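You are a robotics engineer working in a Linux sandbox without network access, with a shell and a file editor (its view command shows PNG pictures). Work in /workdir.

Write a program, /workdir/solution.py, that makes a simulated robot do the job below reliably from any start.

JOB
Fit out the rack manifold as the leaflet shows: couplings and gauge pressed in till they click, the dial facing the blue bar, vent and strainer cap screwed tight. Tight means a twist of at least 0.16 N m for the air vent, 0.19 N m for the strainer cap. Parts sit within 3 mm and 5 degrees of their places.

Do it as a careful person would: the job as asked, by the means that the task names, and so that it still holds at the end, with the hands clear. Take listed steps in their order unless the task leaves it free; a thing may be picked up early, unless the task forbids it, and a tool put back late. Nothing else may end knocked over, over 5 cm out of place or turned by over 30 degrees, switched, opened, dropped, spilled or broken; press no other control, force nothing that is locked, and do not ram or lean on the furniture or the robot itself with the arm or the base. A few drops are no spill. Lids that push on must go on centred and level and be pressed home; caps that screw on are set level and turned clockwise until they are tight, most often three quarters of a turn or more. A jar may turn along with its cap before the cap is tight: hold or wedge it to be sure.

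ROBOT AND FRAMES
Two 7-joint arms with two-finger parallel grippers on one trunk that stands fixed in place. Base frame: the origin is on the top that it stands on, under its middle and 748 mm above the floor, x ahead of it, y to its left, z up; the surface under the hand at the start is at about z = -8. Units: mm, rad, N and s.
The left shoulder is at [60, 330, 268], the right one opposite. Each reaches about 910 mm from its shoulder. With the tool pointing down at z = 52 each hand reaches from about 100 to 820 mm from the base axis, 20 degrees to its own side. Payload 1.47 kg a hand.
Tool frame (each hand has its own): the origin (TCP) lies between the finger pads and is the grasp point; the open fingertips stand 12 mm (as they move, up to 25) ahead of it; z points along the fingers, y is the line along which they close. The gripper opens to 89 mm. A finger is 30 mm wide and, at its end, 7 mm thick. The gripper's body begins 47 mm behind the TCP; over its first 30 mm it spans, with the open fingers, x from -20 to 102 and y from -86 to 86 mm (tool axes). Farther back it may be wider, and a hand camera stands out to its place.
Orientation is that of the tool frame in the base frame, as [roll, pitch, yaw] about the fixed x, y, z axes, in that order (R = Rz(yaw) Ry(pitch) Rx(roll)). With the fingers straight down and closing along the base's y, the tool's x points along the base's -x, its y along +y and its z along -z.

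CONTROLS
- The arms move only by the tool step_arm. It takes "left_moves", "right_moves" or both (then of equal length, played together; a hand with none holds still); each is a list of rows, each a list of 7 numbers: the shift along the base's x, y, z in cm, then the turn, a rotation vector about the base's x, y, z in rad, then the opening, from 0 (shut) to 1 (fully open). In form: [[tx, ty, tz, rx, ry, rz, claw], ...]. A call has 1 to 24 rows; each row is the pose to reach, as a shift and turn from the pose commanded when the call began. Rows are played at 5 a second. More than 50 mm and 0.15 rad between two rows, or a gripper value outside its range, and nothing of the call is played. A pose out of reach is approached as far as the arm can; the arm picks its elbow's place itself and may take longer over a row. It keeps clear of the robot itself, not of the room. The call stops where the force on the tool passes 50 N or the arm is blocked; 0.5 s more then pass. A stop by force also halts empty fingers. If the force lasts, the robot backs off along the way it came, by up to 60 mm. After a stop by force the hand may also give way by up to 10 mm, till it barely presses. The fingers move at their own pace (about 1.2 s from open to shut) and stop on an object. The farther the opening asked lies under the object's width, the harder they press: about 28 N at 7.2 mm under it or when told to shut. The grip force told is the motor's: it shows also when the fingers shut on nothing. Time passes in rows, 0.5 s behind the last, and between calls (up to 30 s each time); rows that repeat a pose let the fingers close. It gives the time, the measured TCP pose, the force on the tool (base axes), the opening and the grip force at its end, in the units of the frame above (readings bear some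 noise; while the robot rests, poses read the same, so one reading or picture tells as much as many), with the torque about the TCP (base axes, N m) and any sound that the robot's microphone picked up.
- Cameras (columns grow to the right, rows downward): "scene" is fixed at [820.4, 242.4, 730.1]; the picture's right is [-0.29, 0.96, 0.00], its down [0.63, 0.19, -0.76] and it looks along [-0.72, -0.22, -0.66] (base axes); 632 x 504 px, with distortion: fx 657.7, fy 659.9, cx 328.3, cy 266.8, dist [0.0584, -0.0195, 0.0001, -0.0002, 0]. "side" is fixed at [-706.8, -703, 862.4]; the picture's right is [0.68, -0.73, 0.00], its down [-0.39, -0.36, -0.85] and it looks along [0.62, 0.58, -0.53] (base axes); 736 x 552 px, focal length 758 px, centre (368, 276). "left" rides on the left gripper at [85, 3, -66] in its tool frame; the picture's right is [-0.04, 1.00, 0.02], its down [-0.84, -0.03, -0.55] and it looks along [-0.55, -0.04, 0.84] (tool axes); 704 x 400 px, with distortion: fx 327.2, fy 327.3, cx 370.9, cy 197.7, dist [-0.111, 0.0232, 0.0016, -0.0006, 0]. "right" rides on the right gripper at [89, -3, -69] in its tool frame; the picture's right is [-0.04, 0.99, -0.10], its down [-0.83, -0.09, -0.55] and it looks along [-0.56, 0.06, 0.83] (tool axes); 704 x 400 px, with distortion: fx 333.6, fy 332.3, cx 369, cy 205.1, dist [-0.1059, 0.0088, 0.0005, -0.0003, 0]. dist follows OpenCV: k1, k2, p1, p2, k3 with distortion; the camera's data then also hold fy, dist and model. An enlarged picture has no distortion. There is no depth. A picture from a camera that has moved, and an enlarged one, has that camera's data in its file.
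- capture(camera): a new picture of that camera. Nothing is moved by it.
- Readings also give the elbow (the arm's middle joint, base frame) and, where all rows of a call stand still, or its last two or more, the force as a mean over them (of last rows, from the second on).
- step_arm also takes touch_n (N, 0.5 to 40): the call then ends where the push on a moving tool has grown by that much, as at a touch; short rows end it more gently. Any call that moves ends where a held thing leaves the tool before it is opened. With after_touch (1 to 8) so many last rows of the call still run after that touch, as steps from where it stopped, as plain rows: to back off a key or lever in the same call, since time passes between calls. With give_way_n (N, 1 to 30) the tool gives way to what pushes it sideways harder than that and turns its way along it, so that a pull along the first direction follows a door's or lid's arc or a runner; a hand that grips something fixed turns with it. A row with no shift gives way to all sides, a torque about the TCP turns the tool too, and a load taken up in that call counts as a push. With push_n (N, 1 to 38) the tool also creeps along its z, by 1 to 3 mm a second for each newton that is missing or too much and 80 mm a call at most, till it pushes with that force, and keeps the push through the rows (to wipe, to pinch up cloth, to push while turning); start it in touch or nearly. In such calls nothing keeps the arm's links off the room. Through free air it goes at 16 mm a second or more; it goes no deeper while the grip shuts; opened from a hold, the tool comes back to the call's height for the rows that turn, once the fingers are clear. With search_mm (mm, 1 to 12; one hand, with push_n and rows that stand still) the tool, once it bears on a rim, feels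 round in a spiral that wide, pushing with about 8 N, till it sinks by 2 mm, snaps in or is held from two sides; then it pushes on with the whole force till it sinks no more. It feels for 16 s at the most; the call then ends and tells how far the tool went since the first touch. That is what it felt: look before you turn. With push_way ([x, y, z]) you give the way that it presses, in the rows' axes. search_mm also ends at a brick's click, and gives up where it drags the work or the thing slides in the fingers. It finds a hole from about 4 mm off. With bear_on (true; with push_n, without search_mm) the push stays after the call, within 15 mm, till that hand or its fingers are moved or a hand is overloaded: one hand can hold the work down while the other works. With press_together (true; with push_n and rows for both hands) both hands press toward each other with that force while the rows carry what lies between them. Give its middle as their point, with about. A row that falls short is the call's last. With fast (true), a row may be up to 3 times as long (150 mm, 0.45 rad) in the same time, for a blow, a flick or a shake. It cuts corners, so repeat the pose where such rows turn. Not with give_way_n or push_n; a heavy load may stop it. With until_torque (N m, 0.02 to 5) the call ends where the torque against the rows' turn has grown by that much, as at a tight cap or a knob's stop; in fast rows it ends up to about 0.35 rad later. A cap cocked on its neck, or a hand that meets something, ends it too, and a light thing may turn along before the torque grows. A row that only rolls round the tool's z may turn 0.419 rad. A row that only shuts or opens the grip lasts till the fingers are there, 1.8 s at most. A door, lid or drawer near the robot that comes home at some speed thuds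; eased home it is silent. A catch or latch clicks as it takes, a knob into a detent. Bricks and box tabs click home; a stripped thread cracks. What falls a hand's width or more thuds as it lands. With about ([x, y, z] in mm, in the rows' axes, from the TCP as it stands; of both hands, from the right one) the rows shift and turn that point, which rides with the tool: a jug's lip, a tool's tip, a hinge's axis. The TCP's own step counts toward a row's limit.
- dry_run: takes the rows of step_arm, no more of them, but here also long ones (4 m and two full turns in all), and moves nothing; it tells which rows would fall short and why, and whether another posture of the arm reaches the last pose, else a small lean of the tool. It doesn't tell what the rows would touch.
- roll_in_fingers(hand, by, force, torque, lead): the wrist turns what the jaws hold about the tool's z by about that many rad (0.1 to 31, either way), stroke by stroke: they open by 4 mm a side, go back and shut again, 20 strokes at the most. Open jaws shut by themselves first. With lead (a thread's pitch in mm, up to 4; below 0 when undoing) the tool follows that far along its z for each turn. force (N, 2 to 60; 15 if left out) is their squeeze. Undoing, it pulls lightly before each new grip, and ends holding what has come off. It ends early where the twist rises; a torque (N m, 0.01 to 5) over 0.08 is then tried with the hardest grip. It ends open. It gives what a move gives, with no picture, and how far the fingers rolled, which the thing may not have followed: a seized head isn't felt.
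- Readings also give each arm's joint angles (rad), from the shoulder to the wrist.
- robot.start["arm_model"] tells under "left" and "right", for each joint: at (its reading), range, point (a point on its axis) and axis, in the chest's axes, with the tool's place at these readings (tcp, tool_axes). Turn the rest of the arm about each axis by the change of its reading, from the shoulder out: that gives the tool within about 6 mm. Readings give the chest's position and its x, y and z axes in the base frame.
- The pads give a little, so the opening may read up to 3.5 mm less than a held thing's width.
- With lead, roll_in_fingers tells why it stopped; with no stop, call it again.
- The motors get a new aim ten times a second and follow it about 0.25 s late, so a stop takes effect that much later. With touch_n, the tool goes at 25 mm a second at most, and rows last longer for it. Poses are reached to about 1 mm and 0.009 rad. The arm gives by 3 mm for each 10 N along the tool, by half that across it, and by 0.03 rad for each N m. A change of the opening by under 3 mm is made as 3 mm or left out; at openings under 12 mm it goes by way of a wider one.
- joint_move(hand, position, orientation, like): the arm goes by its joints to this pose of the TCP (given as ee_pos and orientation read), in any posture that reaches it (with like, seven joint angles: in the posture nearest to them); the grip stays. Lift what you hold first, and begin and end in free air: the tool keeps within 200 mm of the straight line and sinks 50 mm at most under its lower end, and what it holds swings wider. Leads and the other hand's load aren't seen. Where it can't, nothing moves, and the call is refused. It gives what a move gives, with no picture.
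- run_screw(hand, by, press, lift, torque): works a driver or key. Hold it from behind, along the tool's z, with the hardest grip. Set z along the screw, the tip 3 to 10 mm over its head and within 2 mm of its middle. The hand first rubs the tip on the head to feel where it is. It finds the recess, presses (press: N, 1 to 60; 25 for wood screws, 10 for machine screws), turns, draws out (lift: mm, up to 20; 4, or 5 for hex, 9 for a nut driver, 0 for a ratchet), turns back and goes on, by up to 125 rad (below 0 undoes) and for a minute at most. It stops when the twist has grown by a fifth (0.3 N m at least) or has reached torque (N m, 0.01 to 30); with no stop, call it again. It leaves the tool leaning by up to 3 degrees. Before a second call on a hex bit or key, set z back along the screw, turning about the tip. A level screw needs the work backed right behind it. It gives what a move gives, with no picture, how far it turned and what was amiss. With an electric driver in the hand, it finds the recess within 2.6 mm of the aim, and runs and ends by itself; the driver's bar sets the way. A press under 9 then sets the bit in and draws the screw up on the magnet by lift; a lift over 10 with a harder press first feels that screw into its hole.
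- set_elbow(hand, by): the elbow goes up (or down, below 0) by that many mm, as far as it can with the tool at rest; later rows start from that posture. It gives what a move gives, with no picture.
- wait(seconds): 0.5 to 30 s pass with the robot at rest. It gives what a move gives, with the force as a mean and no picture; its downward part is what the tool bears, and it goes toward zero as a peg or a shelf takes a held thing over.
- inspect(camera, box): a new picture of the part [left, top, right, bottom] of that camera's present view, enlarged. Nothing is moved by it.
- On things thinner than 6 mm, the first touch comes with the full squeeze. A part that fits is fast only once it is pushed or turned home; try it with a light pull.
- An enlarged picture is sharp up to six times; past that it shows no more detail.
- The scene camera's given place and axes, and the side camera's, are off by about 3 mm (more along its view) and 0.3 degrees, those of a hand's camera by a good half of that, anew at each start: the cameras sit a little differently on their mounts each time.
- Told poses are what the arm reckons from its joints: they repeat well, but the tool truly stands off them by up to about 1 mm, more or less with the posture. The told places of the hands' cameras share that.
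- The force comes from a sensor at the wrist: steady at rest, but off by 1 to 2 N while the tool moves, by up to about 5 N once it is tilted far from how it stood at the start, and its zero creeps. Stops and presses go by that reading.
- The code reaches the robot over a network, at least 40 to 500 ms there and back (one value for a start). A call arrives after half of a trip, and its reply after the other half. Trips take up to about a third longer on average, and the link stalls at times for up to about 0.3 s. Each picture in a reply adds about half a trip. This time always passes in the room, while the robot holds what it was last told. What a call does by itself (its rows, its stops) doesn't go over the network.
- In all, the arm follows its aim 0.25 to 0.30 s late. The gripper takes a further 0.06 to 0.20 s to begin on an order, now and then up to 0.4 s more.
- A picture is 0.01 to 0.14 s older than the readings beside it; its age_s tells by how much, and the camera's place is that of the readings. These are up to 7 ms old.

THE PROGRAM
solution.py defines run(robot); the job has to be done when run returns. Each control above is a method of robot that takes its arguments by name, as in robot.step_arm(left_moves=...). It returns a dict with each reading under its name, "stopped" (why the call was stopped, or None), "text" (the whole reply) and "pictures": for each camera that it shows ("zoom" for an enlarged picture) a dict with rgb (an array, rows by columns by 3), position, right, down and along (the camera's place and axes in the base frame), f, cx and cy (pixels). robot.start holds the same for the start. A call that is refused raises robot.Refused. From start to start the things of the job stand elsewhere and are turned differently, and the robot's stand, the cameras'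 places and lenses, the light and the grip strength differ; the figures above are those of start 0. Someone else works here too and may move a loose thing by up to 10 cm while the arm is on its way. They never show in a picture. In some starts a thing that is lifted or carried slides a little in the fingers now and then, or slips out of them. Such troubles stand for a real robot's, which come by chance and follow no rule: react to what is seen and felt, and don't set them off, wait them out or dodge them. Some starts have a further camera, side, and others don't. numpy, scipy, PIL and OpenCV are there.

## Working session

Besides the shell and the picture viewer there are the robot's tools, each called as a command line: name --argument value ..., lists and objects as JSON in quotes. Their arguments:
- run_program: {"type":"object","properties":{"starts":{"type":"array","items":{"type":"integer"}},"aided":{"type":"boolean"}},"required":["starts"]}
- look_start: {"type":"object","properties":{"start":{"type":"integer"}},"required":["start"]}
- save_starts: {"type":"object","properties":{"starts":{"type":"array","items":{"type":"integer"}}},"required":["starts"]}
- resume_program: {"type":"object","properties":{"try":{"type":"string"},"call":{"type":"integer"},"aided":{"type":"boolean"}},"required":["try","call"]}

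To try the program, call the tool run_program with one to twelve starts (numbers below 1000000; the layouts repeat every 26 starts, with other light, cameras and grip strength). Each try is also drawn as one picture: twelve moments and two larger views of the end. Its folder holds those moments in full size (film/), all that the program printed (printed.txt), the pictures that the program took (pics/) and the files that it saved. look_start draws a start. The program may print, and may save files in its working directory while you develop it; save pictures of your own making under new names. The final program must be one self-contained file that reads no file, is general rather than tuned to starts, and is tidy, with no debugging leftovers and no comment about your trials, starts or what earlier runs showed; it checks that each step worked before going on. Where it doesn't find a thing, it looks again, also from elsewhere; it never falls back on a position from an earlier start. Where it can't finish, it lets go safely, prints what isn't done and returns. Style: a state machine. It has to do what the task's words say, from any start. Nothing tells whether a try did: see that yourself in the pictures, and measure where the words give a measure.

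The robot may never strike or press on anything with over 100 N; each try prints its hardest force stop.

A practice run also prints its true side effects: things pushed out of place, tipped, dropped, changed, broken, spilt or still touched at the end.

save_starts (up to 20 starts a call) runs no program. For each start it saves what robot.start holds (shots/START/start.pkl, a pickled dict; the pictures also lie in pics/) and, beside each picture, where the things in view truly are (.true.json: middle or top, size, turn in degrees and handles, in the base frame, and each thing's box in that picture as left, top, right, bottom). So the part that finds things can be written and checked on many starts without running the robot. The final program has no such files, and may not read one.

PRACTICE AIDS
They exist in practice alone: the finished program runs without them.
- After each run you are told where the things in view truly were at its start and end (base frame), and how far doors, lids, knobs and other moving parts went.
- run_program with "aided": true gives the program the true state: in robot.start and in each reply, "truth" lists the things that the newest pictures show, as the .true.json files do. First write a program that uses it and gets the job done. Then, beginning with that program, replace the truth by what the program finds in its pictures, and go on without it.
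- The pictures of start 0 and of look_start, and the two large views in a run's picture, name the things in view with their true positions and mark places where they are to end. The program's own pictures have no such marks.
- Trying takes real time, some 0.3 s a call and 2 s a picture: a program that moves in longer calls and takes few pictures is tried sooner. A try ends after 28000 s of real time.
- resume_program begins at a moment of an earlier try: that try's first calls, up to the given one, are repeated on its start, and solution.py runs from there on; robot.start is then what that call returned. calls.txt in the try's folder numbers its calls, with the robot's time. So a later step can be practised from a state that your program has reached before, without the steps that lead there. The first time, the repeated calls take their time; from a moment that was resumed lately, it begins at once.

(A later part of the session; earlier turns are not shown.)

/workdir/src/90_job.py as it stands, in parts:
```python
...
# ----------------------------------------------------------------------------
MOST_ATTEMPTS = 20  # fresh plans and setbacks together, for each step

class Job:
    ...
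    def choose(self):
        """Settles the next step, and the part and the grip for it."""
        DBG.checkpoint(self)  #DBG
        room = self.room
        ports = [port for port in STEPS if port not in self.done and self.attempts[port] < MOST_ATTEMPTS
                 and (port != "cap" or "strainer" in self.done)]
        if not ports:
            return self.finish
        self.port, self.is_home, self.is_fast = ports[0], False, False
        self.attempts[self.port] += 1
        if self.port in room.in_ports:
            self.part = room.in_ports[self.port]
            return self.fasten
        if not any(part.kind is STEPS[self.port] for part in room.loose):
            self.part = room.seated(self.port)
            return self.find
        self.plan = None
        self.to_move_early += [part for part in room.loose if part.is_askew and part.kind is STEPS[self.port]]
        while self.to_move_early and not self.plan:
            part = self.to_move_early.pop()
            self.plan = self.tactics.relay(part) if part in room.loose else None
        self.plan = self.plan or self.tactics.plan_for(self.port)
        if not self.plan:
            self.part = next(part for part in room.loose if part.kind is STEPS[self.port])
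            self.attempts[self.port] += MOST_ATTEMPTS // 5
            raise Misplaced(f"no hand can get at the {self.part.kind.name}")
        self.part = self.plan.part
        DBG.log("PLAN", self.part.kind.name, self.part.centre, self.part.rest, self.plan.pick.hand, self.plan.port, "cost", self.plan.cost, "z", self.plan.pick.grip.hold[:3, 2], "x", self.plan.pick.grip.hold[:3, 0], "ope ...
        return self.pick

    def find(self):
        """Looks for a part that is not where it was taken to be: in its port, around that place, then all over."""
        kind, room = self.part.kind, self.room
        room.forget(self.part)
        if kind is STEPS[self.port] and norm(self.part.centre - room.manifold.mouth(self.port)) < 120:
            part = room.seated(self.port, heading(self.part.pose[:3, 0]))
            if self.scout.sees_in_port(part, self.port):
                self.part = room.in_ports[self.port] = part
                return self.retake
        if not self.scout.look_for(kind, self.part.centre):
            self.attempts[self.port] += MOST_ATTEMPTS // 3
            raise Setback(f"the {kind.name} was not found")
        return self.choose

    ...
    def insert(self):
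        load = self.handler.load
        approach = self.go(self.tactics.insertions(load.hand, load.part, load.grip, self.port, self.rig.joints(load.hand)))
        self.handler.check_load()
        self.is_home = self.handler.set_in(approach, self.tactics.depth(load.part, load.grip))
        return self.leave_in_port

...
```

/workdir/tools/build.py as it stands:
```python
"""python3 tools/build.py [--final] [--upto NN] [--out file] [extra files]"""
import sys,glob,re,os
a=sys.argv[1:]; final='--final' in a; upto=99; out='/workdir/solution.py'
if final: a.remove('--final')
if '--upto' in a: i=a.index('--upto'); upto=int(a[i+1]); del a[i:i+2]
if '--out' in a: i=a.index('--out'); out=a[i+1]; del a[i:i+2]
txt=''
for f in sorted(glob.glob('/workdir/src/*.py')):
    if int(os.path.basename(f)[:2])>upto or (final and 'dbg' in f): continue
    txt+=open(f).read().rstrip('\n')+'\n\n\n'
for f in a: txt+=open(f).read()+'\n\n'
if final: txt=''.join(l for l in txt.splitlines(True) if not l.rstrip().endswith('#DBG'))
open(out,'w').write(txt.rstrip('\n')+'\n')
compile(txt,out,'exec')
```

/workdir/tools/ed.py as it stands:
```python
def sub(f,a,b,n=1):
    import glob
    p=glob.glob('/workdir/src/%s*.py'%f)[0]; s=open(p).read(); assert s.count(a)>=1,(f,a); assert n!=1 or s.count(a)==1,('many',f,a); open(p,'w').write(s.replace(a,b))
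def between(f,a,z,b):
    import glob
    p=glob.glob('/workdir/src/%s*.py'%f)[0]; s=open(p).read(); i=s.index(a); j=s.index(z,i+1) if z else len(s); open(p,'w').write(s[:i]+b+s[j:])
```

```bash
cd /workdir && cat src/75_grips.py
```

```text
# ----------------------------------------------------------------------------
# Choice of grips, hands and resting places
# ----------------------------------------------------------------------------
BENCH_GAP = 1.5  # between the fingers and the bench, in a grip on a lying part
LEAST_SPARE = 8.0  # by which the jaws are opened wider than a part
LIFT = 70.0
NO_WAY_ON = 30.0  # the cost of a resting place from which no hand can take a part to its port


@dataclass
class Grip:
    hold: np.ndarray  # the tool's pose in the part's frame
    width: float
    cost: float
    rest: str  # how the part can be put down from this grip
    way_out: np.ndarray = None  # in the part's frame; straight up if there is none
    release: np.ndarray = None  # the tool's pose in the frame of the part at that rest, where it differs from the hold

    def lowest(self, axis, spare=0.0):
        """How far the fingertips come down along an axis of the part's frame."""
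        corners = [(x, side * ((self.width + spare) / 2 + 7), tip_reach(self.width))
                   for x in (-PAD_HALF_WIDTH, PAD_HALF_WIDTH) for side in (-1, 1)]
        return (carry(self.hold, corners) @ axis).min()

    @property
    def leaves_foot_free(self):
        return self.hold[2, 2] < 0.1 and self.lowest(UP) > 6


def pinches(part):
    """Where a lying part can be pinched: the point, the closing line, the width, and a cost."""
    kind, found = part.kind, []
    for rank, (along, width) in enumerate(kind.side_grips):
        rolls = (0,) if kind.head else (0, -0.22, 0.22)
        found += [(along * UP, turn(roll * UP) @ EY, width, 0.25 * rank + 3 * abs(roll)) for roll in rolls]
    if kind.head:
        ways = [(kind.head[0], turn(angle * EX) @ EY, 2 * kind.head[1]) for angle in (-0.5, -0.25, 0.25, 0.5)]
        found += [(along * UP, line, width, 0.3 + abs(line[2])) for along, line, width in ways]
    else:
        found += [(kind.length / 2 * UP + aside * EY, UP, kind.length, 1 + abs(aside) / 10) for aside in (0, -5, 5, -9, 9)]
    return [(point * part.scale, line, width * part.scale, cost) for point, line, width, cost in found]


def side_grips(part):
    """Grips on a lying part, as deep as the bench allows, with the pinch in the middle of the pads' low end."""
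    grips = []
    for point, line, width, cost in pinches(part):
        down, across = unit(line * line[0] - EX), unit(np.cross(EX, line))
        for lean in np.radians([0, 20, -20, 35, -35, 45, -45, 55, -55, 64, -64]):
            way = np.cos(lean) * down + np.sin(lean) * across
            for side in (-1, 1):
                grip = Grip(pose_of(axes_from(way, np.cross(side * line, way)), point), width,
                            cost + 0.2 * abs(lean) + 2 * max(abs(lean) - 1, 0), "lying")
                depth = (part.kind.girth * part.scale - BENCH_GAP + grip.lowest(EX, 12)) / -down[0]
                corner = tip_reach(width) * way + depth * down
                edge = np.cos(lean) * across - np.sin(lean) * down
                cuts = [corner + end * PAD_HALF_WIDTH * edge for end in (-1, 1)]
                cuts = [cut - (way if cut @ down > 0 else edge) * (cut @ down) / ((way if cut @ down > 0 else edge) @ down)
                        for cut in cuts]
                grip.hold[:3, 3] += depth * down - np.mean(cuts, 0)
                if norm(cuts[1] - cuts[0]) > 2 * abs(point[1]) + 7:
                    grips.append(grip)
    return grips


def top_grip(part, angle, lean=0.0, shallow=False):
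    """A grip on a standing part from above; the more it leans, the nearer to the pads' low corner."""
    low, width = np.multiply(part.kind.top_grip, part.scale)
    low = max(low, part.scale * part.kind.length - 7) if shallow else low
    axes = turn(angle * UP) @ turn(lean * EY) @ axes_from(-UP, EX)
    aside = np.clip(50 * lean, -10, 10)
    height = low + (PAD_HALF_WIDTH - abs(aside)) * abs(np.sin(lean)) * (not shallow)
    hold = pose_of(axes, height * UP - axes @ [aside, 0, tip_reach(width)])
    return Grip(hold, width, 2.5 * abs(lean) + 2 * shallow, "standing")


def top_angles(part):
    return around(2) + np.pi / 2 if part.kind.head else around(16)


def top_grips(part):
    return [top_grip(part, angle, lean, shallow) for angle in top_angles(part)
            for lean in (0, -0.2, 0.2, -0.5, 0.5, -0.8, 0.8)
            for shallow in (False, True)[:2 if part.kind in (RED, BLUE) else 1]]


def righting_grips(part):
    """Grips from above on a part that is askew, from which it can be put down in a plain rest."""
    up, grips = part.pose[2, :3], []
    square = [grip for grip in side_grips(part) if abs(grip.hold[0, 1]) < 0.01]
    rolled = [replace(grip, hold=pose_of(turn(roll * UP), 0) @ grip.hold, release=grip.hold)
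              for grip in square for roll in around(2 if part.kind.head else 16)]
    upright = top_grips(part)
    if part.kind is CAP:
        # The cap is so squat that it settles by itself from a tilt, which spares the hand some of its lean.
        upright = [replace(top_grip(part, angle, lean), release=shifted(top_grip(part, angle, 0.6 * lean).hold, 6 * abs(lean) * UP))
                   for angle in top_angles(part) for lean in np.linspace(-0.9, 0.9, 7)]
    for grip in upright + rolled:
        line, way = grip.hold[:3, 1], grip.hold[:3, 2]
        if abs(line @ up) < 0.65 and way @ up < -0.3:
            cost = grip.cost / 2 + 4 * abs(line @ up) + 2 * (1 + way @ up) + 4 * (grip.rest != part.kind.rests[0])
            grips.append(replace(grip, cost=cost, way_out=unit(up - line * (line @ up))))
    return grips


def unturned(part, grip):
    """The grip, for a part that is askew and is set on the bench with the same tilt, to settle by itself."""
    balls, tool = part.balls(), part.pose @ grip.hold
    lowest = min(min(balls[:, 2] - balls[:, 3]) - 2, replace(grip, hold=tool).lowest(UP, 17) - BENCH_GAP)
    rest = resting(part.kind, part.scale, "lying", np.r_[part.centre[:2], lowest], heading(part.pose[:3, 2]),
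                   part.kind.length / 2)
    return replace(grip, rest="lying", release=inverse(rest.pose) @ tool, cost=grip.cost + 10)


def grips_on(part):
    """The grips on a part as it rests, the cheapest first."""
    grips = {"lying": side_grips, "standing": top_grips, "askew": righting_grips}[part.rest](part)
    return sorted(grips, key=lambda grip: grip.cost)


def varied_grips(part, pinch, numbers):
    """Holds around a pinch, their ways out and their costs: one for each row of eight numbers from -1 to 1."""
    (point, line, width), up = pinch, part.pose[2, :3]
    roll, skew, lean, slant, side, *place = numbers.T[..., None]
    down = unit(line * (line @ up) - up)
    rolls = 0 if part.kind.head else 0.5 if abs(up[2]) < 0.9 else np.pi
    frames = turn(rolls * roll * UP) @ turn(0.4 * skew * down) @ axes_from(down, np.cross(line, down))
    holds = np.tile(np.eye(4), (len(numbers), 1, 1))
    holds[:, :3, :3] = frames @ turn(1.3 * lean * EY) @ turn(np.pi * (side > 0) * UP)
    on_pad = np.hstack(place) * [12, 2.5, 5.5] + [0, 0, tip_reach(width) - 9]
    holds[:, :3, 3] = point - (holds[:, :3, :3] @ on_pad[..., None])[..., 0]
    costs = 2 + 2 * np.abs(frames[:, :, 1] @ up) + 0.5 * (lean ** 2 + skew ** 2 + place[0] ** 2 + place[2])[:, 0]
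    return holds, -(frames @ turn(np.abs(slant) * lean * EY))[:, :, 2], costs


@dataclass
class Approach:
    """A pose of a hand, and the posture from which it comes straight down onto it."""
    hand: str
    pose: np.ndarray
    posture: np.ndarray
    lift: np.ndarray  # the shift from the pose to where the hand is in that posture
    opening: float
    cost: float
    index: int  # of the pose among those that were offered
    grip: Grip = None

    @property
    def above(self):
        return shifted(self.pose, self.lift)

    @property
    def way_up(self):
        """The hand's shift for each mm that it rises."""
        return self.lift / self.lift[2]


@dataclass
class Plan:
    part: Part
    pick: Approach
    port: str  # None where the part is first to be put down elsewhere
    cost: float


def cheapest(options):
    return min(filter(None, options), key=lambda option: option.cost, default=None)


class Tactics:
    def __init__(self, rig, room, failed=(), leeway=0.0):
        self.rig, self.room, self.failed, self.leeway = rig, room, list(failed), leeway

    def planner(self, hand, opening, without=None, loaded=False):
        return Planner(self.rig, hand, self.room.solids(without), opening, hazard=self.room.hazard if loaded else None,
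                       other_parked=True, leeway=self.leeway)

    def approaches(self, hand, poses, opening, without, costs=0.0, lifts=LIFT * UP, enough=np.inf, loaded_at=None):
        """The best approach to each of the poses that the hand can reach, the cheapest first.

        For a hand that comes with a load, `loaded_at` is the posture that it comes from.
        """
        poses = np.reshape(poses, (-1, 4, 4))
        planner = self.planner(hand, opening, without, loaded_at is not None)
        gaps = Planner(self.rig, hand, self.room.things(without), opening).tool_gap(poses, 12.0)
        gaps = np.minimum(gaps, planner.column_gap(poses))
        lifts = np.broadcast_to(lifts, (len(poses), 3))
        costs = costs + 2 * ramp(gaps, 4, 0) + ramp(gaps, 12, 0)
        for failed in self.failed:
            alike = (norm((poses - failed.pose)[:, :3, 3]) < 12) & (norm(turn_between(poses, failed.pose)) < 0.3)
            costs = costs + 2.0 * alike * (failed.hand == hand)
        untried = [k for k in np.argsort(costs) if gaps[k] > 0]
        found = {}
        while untried and len(found) < enough:
            batch, untried = np.array(untried[:32]), untried[32:]
            index, postures, cost = planner.reach(poses[batch], lifts[batch], loaded_at)
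            index, cost = batch[index], cost + costs[batch[index]]
            for row in np.argsort(cost):
                k = index[row]
                found.setdefault(k, Approach(hand, poses[k], postures[row], lifts[k], opening, cost[row], k))
        return sorted(found.values(), key=lambda approach: approach.cost)

    def picks(self, part, grips, hands=HANDS):
        """Some good approaches that take a part by one of the grips, the cheapest first."""
        found = {}
        for hand in hands:
            for width in {grip.width for grip in grips}:
                alike = [grip for grip in grips if grip.width == width]
                poses = [part.pose @ grip.hold for grip in alike]
                lifts = [LIFT * (UP if grip.way_out is None else part.pose[:3, :3] @ grip.way_out) for grip in alike]
                for spare, cost in ((17, 0.0), (LEAST_SPARE, 1.2)):
                    costs = [grip.cost + cost for grip in alike]
                    for approach in self.approaches(hand, poses, width + spare, part, costs, lifts, enough=6):
                        approach.grip = alike[approach.index]
                        key = hand, width, approach.index
                        found[key] = cheapest([found.get(key), approach])
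        return sorted(found.values(), key=lambda pick: pick.cost)

    def odd_grips(self, part):
        """Grips on a part that is hemmed in, found by trial. They are good enough to take it to a freer place."""
        kind, grips, chance = part.kind, [], np.random.default_rng(len(self.failed))
        places = [(along, EY, width) for along, width in kind.side_grips]
        places += [(kind.head[0], EX, kind.head[2]) if kind.head else (kind.length / 2, UP, kind.length)]
        for along, line, width in places:
            if abs(line @ part.pose[2, :3]) > 0.65:
                continue
            pinch = along * part.scale * UP, line, width * part.scale
            planner = self.planner(HANDS[0], pinch[2] + LEAST_SPARE)
            numbers = chance.uniform(-1, 1, (500, 8))
            for spread in (0.3, 0.2, 0.1, 0.05, 0):
                holds, ways, costs = varied_grips(part, pinch, numbers)
                poses = np.repeat(holds[:, None], 4, 1)
                poses[:, :, :3, 3] += ways[:, None] * [[0], [12], [30], [55]]
                poses = part.pose @ poses.reshape(-1, 4, 4)
                gaps = np.minimum(planner.tool_gap(poses, 2.5), planner.column_gap(poses)).reshape(-1, 4).min(1)
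                best = np.argsort(costs / 4 - gaps)[:25]
                numbers = np.clip(numbers[best].repeat(8, 0) + chance.normal(0, spread, (200, 8)), -1, 1)
            grips += [Grip(holds[k], pinch[2], costs[k] + 2.5 - gaps[k], part.rest, ways[k])
                      for k in best if gaps[k] > 0]
            DBG.log("ODD", along, gaps[best[[0, -1]]])  #DBG
        return [unturned(part, grip) for grip in grips if grip.way_out @ part.pose[2, :3] > 0.25] if part.is_askew else grips

    def depth(self, part, grip):
        """How deep a part is led into its port before the hand lets go."""
        return min(part.kind.entry * part.scale, grip.lowest(UP) - 2)

    def insertions(self, hand, part, grip, port, loaded_at=None):
        """The approaches that set a held part into its port."""
        seat = self.room.manifold.mouth(port) - self.depth(part, grip) * UP
        angles = self.room.manifold.numbers[3] + around(16)
        poses = [pose_of(turn(angle * UP), seat) @ grip.hold for angle in angles]
        return self.approaches(hand, poses, grip.width + 10, part, 0.6 * ramp(grip.hold[2, 2], -0.6, 0), loaded_at=loaded_at)

    def direct(self, part, port):
        """The best plan in which one hand takes the part and sets it into its port; or None."""
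        best = None
        grips = [] if part.is_askew else [grip for grip in grips_on(part) if grip.leaves_foot_free]
        for hand in HANDS:
            for pick in self.picks(part, grips, [hand])[:8]:
                if not best or pick.cost + 2 < best.cost:
                    insertion = cheapest(self.insertions(hand, part, pick.grip, port, pick.posture))
                    best = cheapest([best, insertion and Plan(part, pick, port, pick.cost + insertion.cost)])
        return best

    def from_above(self, part, grips, opening):
        found = []
        for hand in HANDS:
            found += self.approaches(hand, [part.pose @ grip.hold for grip in grips], opening, part,
                                     [grip.cost for grip in grips], 50 * UP)
        for approach in found:
            approach.grip = grips[approach.index]
        return sorted(found, key=lambda approach: approach.cost)

    def grasps_in_port(self, part, spare):
        """The approaches of either hand that take a part which stands in its port."""
        grips = [top_grip(part, angle) for angle in top_angles(part)]
        return self.from_above(part, grips, grips[0].width + spare)

    def presses(self, part):
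        """The approaches of either hand that set the shut fingertips on a part which stands in its port."""
        place = (part.kind.length * part.scale + tip_reach(0)) * UP
        holds = [pose_of(axes_from(-UP, level(angle)), place) for angle in top_angles(part)]
        return self.from_above(part, [Grip(hold, 0, 0, "standing") for hold in holds], 0)

    def touches(self, hand):
        """The approaches that set a hand's shut fingertips on the bare bench, the nearer to the manifold the better."""
        places = [place for place in self.free_places() for _ in range(4)]
        poses = [pose_of(axes_from(-UP, level(k * np.pi / 2)), place + tip_reach(0) * UP) for k, place in enumerate(places)]
        costs = [norm(place - self.room.manifold.pose[:3, 3]) / 100 for place in places]
        return self.approaches(hand, [shifted(pose, BENCH_GAP * UP) for pose in poses], 0, None, costs)

    def free_roll(self, approach, part):
        """How far the hand can turn about the vertical from the pose of an approach: clockwise, and the other way."""
        planner = self.planner(approach.hand, approach.opening, part)
        joints = planner.arm.solve(approach.pose[None], approach.posture[None])[0]
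        angles = np.arange(0, 6.2, 0.05)
        ranges = []
        for way in (1, -1):
            postures = joints + way * planner.arm.sense * angles[:, None] * np.eye(7)[6]
            clear = (planner.gap(postures) > 0) & (np.abs(postures[:, 6]) < planner.arm.high[6] - 0.25)
            ranges.append(angles[max(np.argmin(clear) - 1, 0)])
        return ranges

    def turns_in_port(self, part, angle):
        """Approaches, each with the turn (clockwise) that takes a part in its port nearest to `angle`; the best first."""
        options = []
        for approach in self.grasps_in_port(part, 18):
            ahead, back = self.free_roll(approach, part)
            for wanted in (angle, angle - 2 * np.pi * np.sign(angle)):
                possible = np.clip(wanted, -back, ahead)
                options.append((approach.cost + 0.3 * abs(wanted) + 6 * abs(wanted - possible) ** 0.5, approach, possible))
        return [option[1:] for option in sorted(options, key=lambda option: option[0])]

    def free_places(self, part=None, count=8):
        """Roomy places on the bench within easy reach, well apart from each other."""
        room = self.room
        places = room.cells[::5, ::5][room.bare[::5, ::5]]
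        spans = np.array([norm((places - arm.shoulder)[:, :2]) for arm in self.rig.arms.values()])
        space = clearance(room.things(part) + room.plates, (places + 5 * UP)[:, None], 0.0, 110.0)
        merit = np.where(space > 50, space - 0.15 * np.abs(spans - 450).sum(0), -np.inf)
        found = []
        while len(found) < count and np.isfinite(merit.max()):
            found.append(places[merit.argmax()])
            merit[norm(places - found[-1]) < 90] = -np.inf
        return found

    def rests(self, part, rest):
        """The part as it could be put down at free places, and what it would cost to take it on to its port."""
        port = next(port for port, kind in STEPS.items() if kind is part.kind and port not in self.room.in_ports)
        rests = [resting(part.kind, part.scale, rest, place, angle, part.kind.length / 2)
                 for place in self.free_places(part) for angle in around(8)]
        onward = np.full(len(rests), NO_WAY_ON)
        grips = [top_grip(part, np.pi / 2, lean) for lean in (0, -0.5, 0.5)]
        if rest == "lying" and part.kind is CAP:
            grips = [top_grip(part, 0, 0.8), top_grip(part, np.pi, -0.8)]
        elif rest == "lying":
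            grips = [grip for grip in side_grips(part) if grip.hold[2, 2] < -0.5 and grip.hold[0, 0] > 0][:2]
        for hand in HANDS:
            for grip in grips:
                insertions = self.insertions(hand, part, grip, port) if grip.cost + 3 < onward.min() else []
                poses = [rested.pose @ grip.hold for rested in rests] if insertions else []
                for approach in self.approaches(hand, poses, grip.width + 40, part, grip.cost) if poses else []:
                    span = min(norm(way.posture - approach.posture) * 0.3 + way.cost for way in insertions)
                    way_on = approach.cost + span + norm((approach.pose - insertions[0].pose)[:3, 3]) / 400
                    onward[approach.index] = min(onward[approach.index], way_on)
        return rests, onward

    def put_downs(self, hand, part, grip, loaded_at, rests, onward):
        poses = [rest.pose @ (grip.hold if grip.release is None else grip.release) for rest in rests]
        return self.approaches(hand, poses, grip.width + 17, part, onward, enough=8, loaded_at=loaded_at)

    def relay(self, part):
        """The best plan in which the part is put down where it is easier to take; or None."""
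        picks = self.picks(part, grips_on(part))
        if not picks or picks[0].cost > 6:
            picks += self.picks(part, self.odd_grips(part))
        picks = sorted(picks, key=lambda pick: pick.cost)[:8]
        rests = {rest: self.rests(part, rest) for rest in {pick.grip.rest for pick in picks}}
        best = None
        for pick in picks:
            if not best or best.cost > NO_WAY_ON:
                down = cheapest(self.put_downs(pick.hand, part, pick.grip, pick.posture, *rests[pick.grip.rest]))
                best = cheapest([best, down and Plan(part, pick, None, pick.cost + down.cost)])
        return best

    def plan_for(self, port):
        """The plan that brings a part to a port, or to a better place, or takes another one out of its way; or None."""
        parts = [part for part in self.room.loose if part.kind is STEPS[port]]
        best = cheapest(self.direct(part, port) for part in parts)
        if not best or best.cost > 9:
            best = cheapest([best, *map(self.relay, parts)])
        for leeway in (5, 10):
            best = best or cheapest(map(Tactics(self.rig, self.room, self.failed, leeway).relay, parts))
        spans = {near: min(norm(near.centre - part.centre) for part in parts) for near in self.room.loose}
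        for near in sorted(spans, key=spans.get):
            if not best and 0 < spans[near] < 130:
                best = self.relay(near)
        return best

    def will_be_hemmed_in(self, part):
        """Whether a loose part will be much harder to take once the ports before its own are filled."""
        last = max(index for index, kind in enumerate(STEPS.values()) if kind is part.kind)
        costs = []
        for filled in (list(STEPS)[:last], []):
            room = copy(self.room)
            room.loose, room.in_ports = [part], {port: room.seated(port) for port in filled}
            costs.append(min((pick.cost for pick in Tactics(self.rig, room).picks(part, grips_on(part))), default=np.inf))
            if costs[0] < 4:
                return False
        DBG.log("HEMMED", part.kind.name, part.centre, np.array(costs))  #DBG
        return costs[0] > costs[1] + 1.5
```

```bash
cd /workdir && python3 - <<'E'
import sys; sys.path.insert(0,'tools')
from ed import *
sub('90','MOST_ATTEMPTS = 20 ','MOST_ATTEMPTS = 36 ')
sub('90','MOST_ATTEMPTS // 5','MOST_ATTEMPTS // 9')
sub('90','MOST_ATTEMPTS // 3','MOST_ATTEMPTS // 4')
E
python3 tools/build.py && cp -r src bak/src_046 && cat src/70_room.py
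```

```text
# ----------------------------------------------------------------------------
# What is known of the room
# ----------------------------------------------------------------------------
MAP_PITCH = 4.0
TALLEST_THING = 295.0
TALLEST_STRAY = 150.0


class Room:
    """The bench with the manifold, the parts and whatever else stands on it."""

    def __init__(self, rig):
        self.stand = stand_solids(rig.arms.values())
        self.plates = foot_plates(rig.arms.values())
        self.bench = -7.0
        self.manifold = None
        self.leaflet = []
        self.loose = []
        self.carried = []
        self.in_ports = {}
        self.cells = lattice([-400, -1100], [1100, 1100], MAP_PITCH, self.bench)
        self.bare = np.zeros(self.cells.shape[:2], bool)
        self.unknown = [Box(np.eye(4), [260, -2000, -50], [2000, 2000, TALLEST_THING]),
                        Box(np.eye(4), [-2000, -2000, -50], [2000, 2000, TALLEST_STRAY])]

    def set_manifold(self, manifold):
        for part in self.loose:
            part.pose = shifted(part.pose, (manifold.pose[2, 3] - self.bench) * UP)
        self.manifold = manifold
        self.cells[..., 2] = self.bench = manifold.pose[2, 3]

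    def coloured_fixtures(self):
        return ([(solid, "any") for solid in self.stand + self.leaflet]
                + (self.manifold.coloured_solids() if self.manifold else []))

    def fixtures(self):
        return [solid for solid, _ in self.coloured_fixtures()]

    def cover(self, view, loose=None):
        """Where the fixtures, the fitted parts and some loose ones (else those that are askew) stand in a picture."""
        loose = [part for part in self.loose if part.is_askew] if loose is None else loose
        parts = [item for part in (*self.in_ports.values(), *loose) for item in part.coloured_solids(2)]
        return Cover(view, self.coloured_fixtures() + parts + [(plate, "dark") for plate in self.plates], self.bench)

    def things(self, without=None):
        """All that stands on the bench."""
        parts = [part for part in (*self.loose, *self.in_ports.values()) if part is not without]
        return self.fixtures() + self.unknown + [solid for part in parts for solid in part.solids(1.0)]

    def solids(self, without=None):
        """All that a hand has to keep clear of."""
        return self.things(without) + [Box(np.eye(4), [-2000, -2000, -500], [2000, 2000, self.bench])]

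    def map_bench(self, view, cover):
        """Marks where a picture shows the bare bench."""
        bright = view.tones()[2] > view.bench_tones[2] - 0.8
        shown = (view.colours["bench"] > 200) & bright & np.isinf(cover.depth)
        self.bare |= view.flat(cv2.erode(shown.astype(np.uint8), disc(1)), self.cells) > 0

    def is_bare(self, places):
        return sample(self.bare * 1.0, (places - self.cells[0, 0])[..., 1::-1] / MAP_PITCH) > 0.5

    def hazard(self, places):
        """How bad it would be if a part fell from each place: least from low over the bare bench."""
        return 1 + (places[..., 2] / 200) ** 2 + 2 * ~self.is_bare(places)

    def find_leaflet(self):
        """The leaflet leans back from the longest straight edge that ends the bare bench behind the red bar."""
        grid = lattice([-600, 60], [600, 420], MAP_PITCH, 0)
        edges = []
        for angle in np.arange(-0.4, 0.4, 0.02):
            frame = turned(self.manifold.pose, angle * UP)
            bare = self.is_bare(carry(frame, grid))
            blocked = ndimage.uniform_filter1d(bare * 1.0, 25, axis=1, origin=-12) < 0.1
            counts = (bare[:, :-27] & ~bare[:, 2:-25] & blocked[:, 2:-25]).sum(0)
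            column = int(counts.argmax())
            edges.append((counts[column], frame, column, ndimage.binary_closing(~bare[:, column + 4], iterations=2)))
        count, frame, column, covered = max(edges, key=lambda edge: edge[0])
        DBG.log("leaflet", count * MAP_PITCH, grid[0, column, 1])  #DBG
        if count * MAP_PITCH > 200:
            runs = ndimage.label(covered)[0]
            ends = grid[runs == np.bincount(runs)[1:].argmax() + 1, 0, 0][[0, -1]]
            width = min(np.ptp(ends), 480)
            face = frame @ pose_of(turn(-np.radians(30) * EX), [0, grid[0, column, 1], 0])
            self.leaflet = [Box(face, [ends[0] - 6, -3, -60], [ends[1] + 6, 0.4 * width, 0.74 * width + 10])]

    def footprint(self, solids, spare):
        """The cells that lie under or near the solids."""
        marked = np.zeros(self.bare.shape, np.uint8)
        for solid in solids:
            low, high = ((solid.centre + side * solid.extent - self.cells[0, 0]) / MAP_PITCH for side in (-1, 1))
            window = tuple(slice(max(int(low[k]), 0), max(int(high[k]) + 2, 0)) for k in (0, 1))
            for height in (0, 10, 30, 55, 95):
                marked[window] |= solid.distance(self.cells[window] + height * UP) < MAP_PITCH / 2
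        return cv2.dilate(marked, disc(int(spare / MAP_PITCH))) > 0

    def map_unknown(self):
        """Takes all that is neither known nor seen to be bare for an obstacle; the wider, the taller."""
        unknown = (~self.bare & ~self.footprint(self.fixtures() + self.plates, 24)).astype(np.uint8)
        self.unknown = []
        for radius, height in ((2, 60), (7, TALLEST_STRAY if self.leaflet else TALLEST_THING)):
            marked = cv2.morphologyEx(unknown, cv2.MORPH_OPEN, disc(radius)) > 0
            self.unknown.append(Heap(marked, self.cells[0, 0], MAP_PITCH, self.bench + height))

    def seated(self, port, angle=0.0):
        """A part as it stands in its port before it is fastened."""
        kind, scale = STEPS[port], self.manifold.scale
        return Part(kind, scale, pose_of(turn(angle * UP), self.manifold.mouth(port) - kind.entry * scale * UP))

    def forget(self, part):
        self.loose, self.carried = ([known for known in parts if known is not part] for parts in (self.loose, self.carried))
        self.in_ports = {port: known for port, known in self.in_ports.items() if known is not part}

    def lacking(self, kind):
        """How many parts of a kind are not accounted for."""
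        known = [*self.loose, *self.in_ports.values(), *self.carried]
        return list(STEPS.values()).count(kind) - sum(part.kind is kind for part in known)

    def note_parts(self, sights, wanted=None):
        """Brings the list of loose parts up to date with pictures, each a view and its cover.

        Gives the parts that they show. Parts of the kind `wanted` are looked for even if none is lacking.
        """
        fixtures = self.fixtures()
        matches = {part: support(part, sights)[1] for part in self.loose}
        self.loose = [part for part, match in matches.items() if match is None or match > 0.3]
        kinds = [kind for kind in dict.fromkeys(STEPS.values()) if kind is wanted or self.lacking(kind) > 0]
        candidates = []
        for view, cover in sights:
            guesses = [part for part in self.loose if view.shows(part.centre)]
            guesses += [guess for kind in kinds for guess in spot_parts(view, cover, kind, self.manifold.scale, self.bench)
                        if norm(guess.centre - self.manifold.pose[:3, 3]) < 700]
            for guess in guesses:
                part = confirm_part(view, cover, guess, fixtures)
                gain, match = support(part, sights) if part else (0, 0)
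                if gain > 0 and (match is None or match > 0.5):
                    likely = guess in self.loose or part.rest == part.kind.rests[0]
                    candidates.append((gain * (1 if likely else 0.75), part))
        shown = []
        for _, part in sorted(candidates, key=lambda candidate: -candidate[0]):
            sight = (part.centre - sights[0][0].eye)[None]
            hidden = len(sights) == 1 and any(np.isfinite(solid.hit(sights[0][0].eye, sight)[0])
                                              for better in shown for solid in better.solids())
            if hidden or any(part.collides_with(better) for better in shown):
                continue
            same = [known for known in self.loose if known not in shown and (
                norm(known.centre - part.centre) < 32 if known.kind is part.kind else known.collides_with(part))]
            if same or self.lacking(part.kind) > 0:
                known = min(same, key=lambda known: norm(known.centre - part.centre), default=part)
                changed = known.kind is not part.kind or norm(known.at(0) - part.at(0)) > 5 + 2 * part.doubt
                if changed or part.doubt < 1.3 * known.doubt:
                    known.kind, known.pose, known.doubt = part.kind, part.pose, part.doubt
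                known.marks = part.marks  #DBG
                self.loose += [] if same else [part]
                shown.append(known)
        self.bare |= self.footprint([solid for part in shown for solid in part.solids()], 16)
        return shown

    def take_in(self, views, wanted=None):
        """Learns from pictures of the same moment. Gives the loose parts that they show."""
        sights = [(view, self.cover(view)) for view in views]
        shown = self.note_parts(sights, wanted)
        for sight in sights:
            self.map_bench(*sight)
        self.map_unknown()
        return shown

    def traces_of(self, kind, view):
        """Places on the bench above which a picture shows a kind's colour, where nothing is known to have it."""
        cover = self.cover(view, self.loose)
        pixels = blots(view, cover, kind.mark[0], kind.mark[2], self.bench)
        if not len(pixels):
            return []
        column, row = pixels.round().astype(int).T
        depths = np.minimum(cover.depth[row, column], view.depth(view.on_level(pixels, self.bench))) - kind.girth
        places = (view.eye + view.rays(pixels) * depths[:, None]) * [1, 1, 0] + self.bench * UP
        return list(places[clearance(self.unknown, places[:, None], 0.0) > 10])

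    def is_credible(self, part, sights):
        """Whether pictures bear a part out, and something holds it up."""
        (gain, match), balls = support(part, sights), part.balls()
        DBG.log("CREDIBLE", gain / len(sights) / part.kind.mark[2], match, clearance(self.solids(), balls[:, :3], balls[:, 3]))  #DBG
        return (gain > 0.25 * len(sights) * part.kind.mark[2] and (match is None or match > 0.79)
                and clearance(self.solids(), balls[:, :3], balls[:, 3]) < 12)

    def plain_rest(self, stray, sights):
        """The part at a plain rest on the bench, if that fits the pictures about as well as a stray pose; else None."""
        kind, place = stray.kind, np.r_[stray.centre[:2], self.bench]
        guesses = [resting(kind, stray.scale, rest, place, heading(stray.pose[:3, axis]), kind.length / 2)
                   for rest, axis in (("lying", 2), ("standing", 0))]
        part = max((fit_on_bench(guess, sights) for guess in guesses), key=lambda fit: likeness(fit, sights))
        cosine = part.pose[:3, 2] @ stray.pose[:3, 2]
        aligned = abs(cosine) > 0.9 if kind is CAP else cosine > 0.985
        DBG.log("STRAY", kind.name, stray.centre, stray.pose[:3, 2], aligned, np.round([likeness(part, sights) / likeness(stray, sights)], 2), norm(part.centre - stray.centre))  #DBG
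        same = aligned and norm(part.centre - stray.centre) < 1 + 0.3 * kind.girth
        return part if same or 1.2 * likeness(part, sights) > likeness(stray, sights) else None

    def note_stray(self, kind, place, views):
        """Looks for a lacking part, however it may rest, in pictures from several sides of a place. Gives it, or None."""
        known = list(self.loose)
        part = next((part for part in self.take_in(views, kind) if part.kind is kind and part not in known), None)
        others = [other for other in self.loose if other is not part]
        sights = [(view, self.cover(view, others)) for view in views]
        if len(views) > 2 and not (part and norm(part.centre - place) > 80):
            stray = locate_part(kind, self.manifold.scale, sights, place)
            if stray and self.is_credible(stray, sights):
                self.forget(part)
                part = self.plain_rest(stray, sights) or stray
                self.loose.append(part)
        if part and kind is CAP:
            if is_reversed(part, sights):
                part.pose = turned(part.pose, np.pi * part.pose[:3, 0], part.at(kind.mark[1]))
            part.is_askew |= bool(part.pose[2, 2] < 0.99)
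        return part
```

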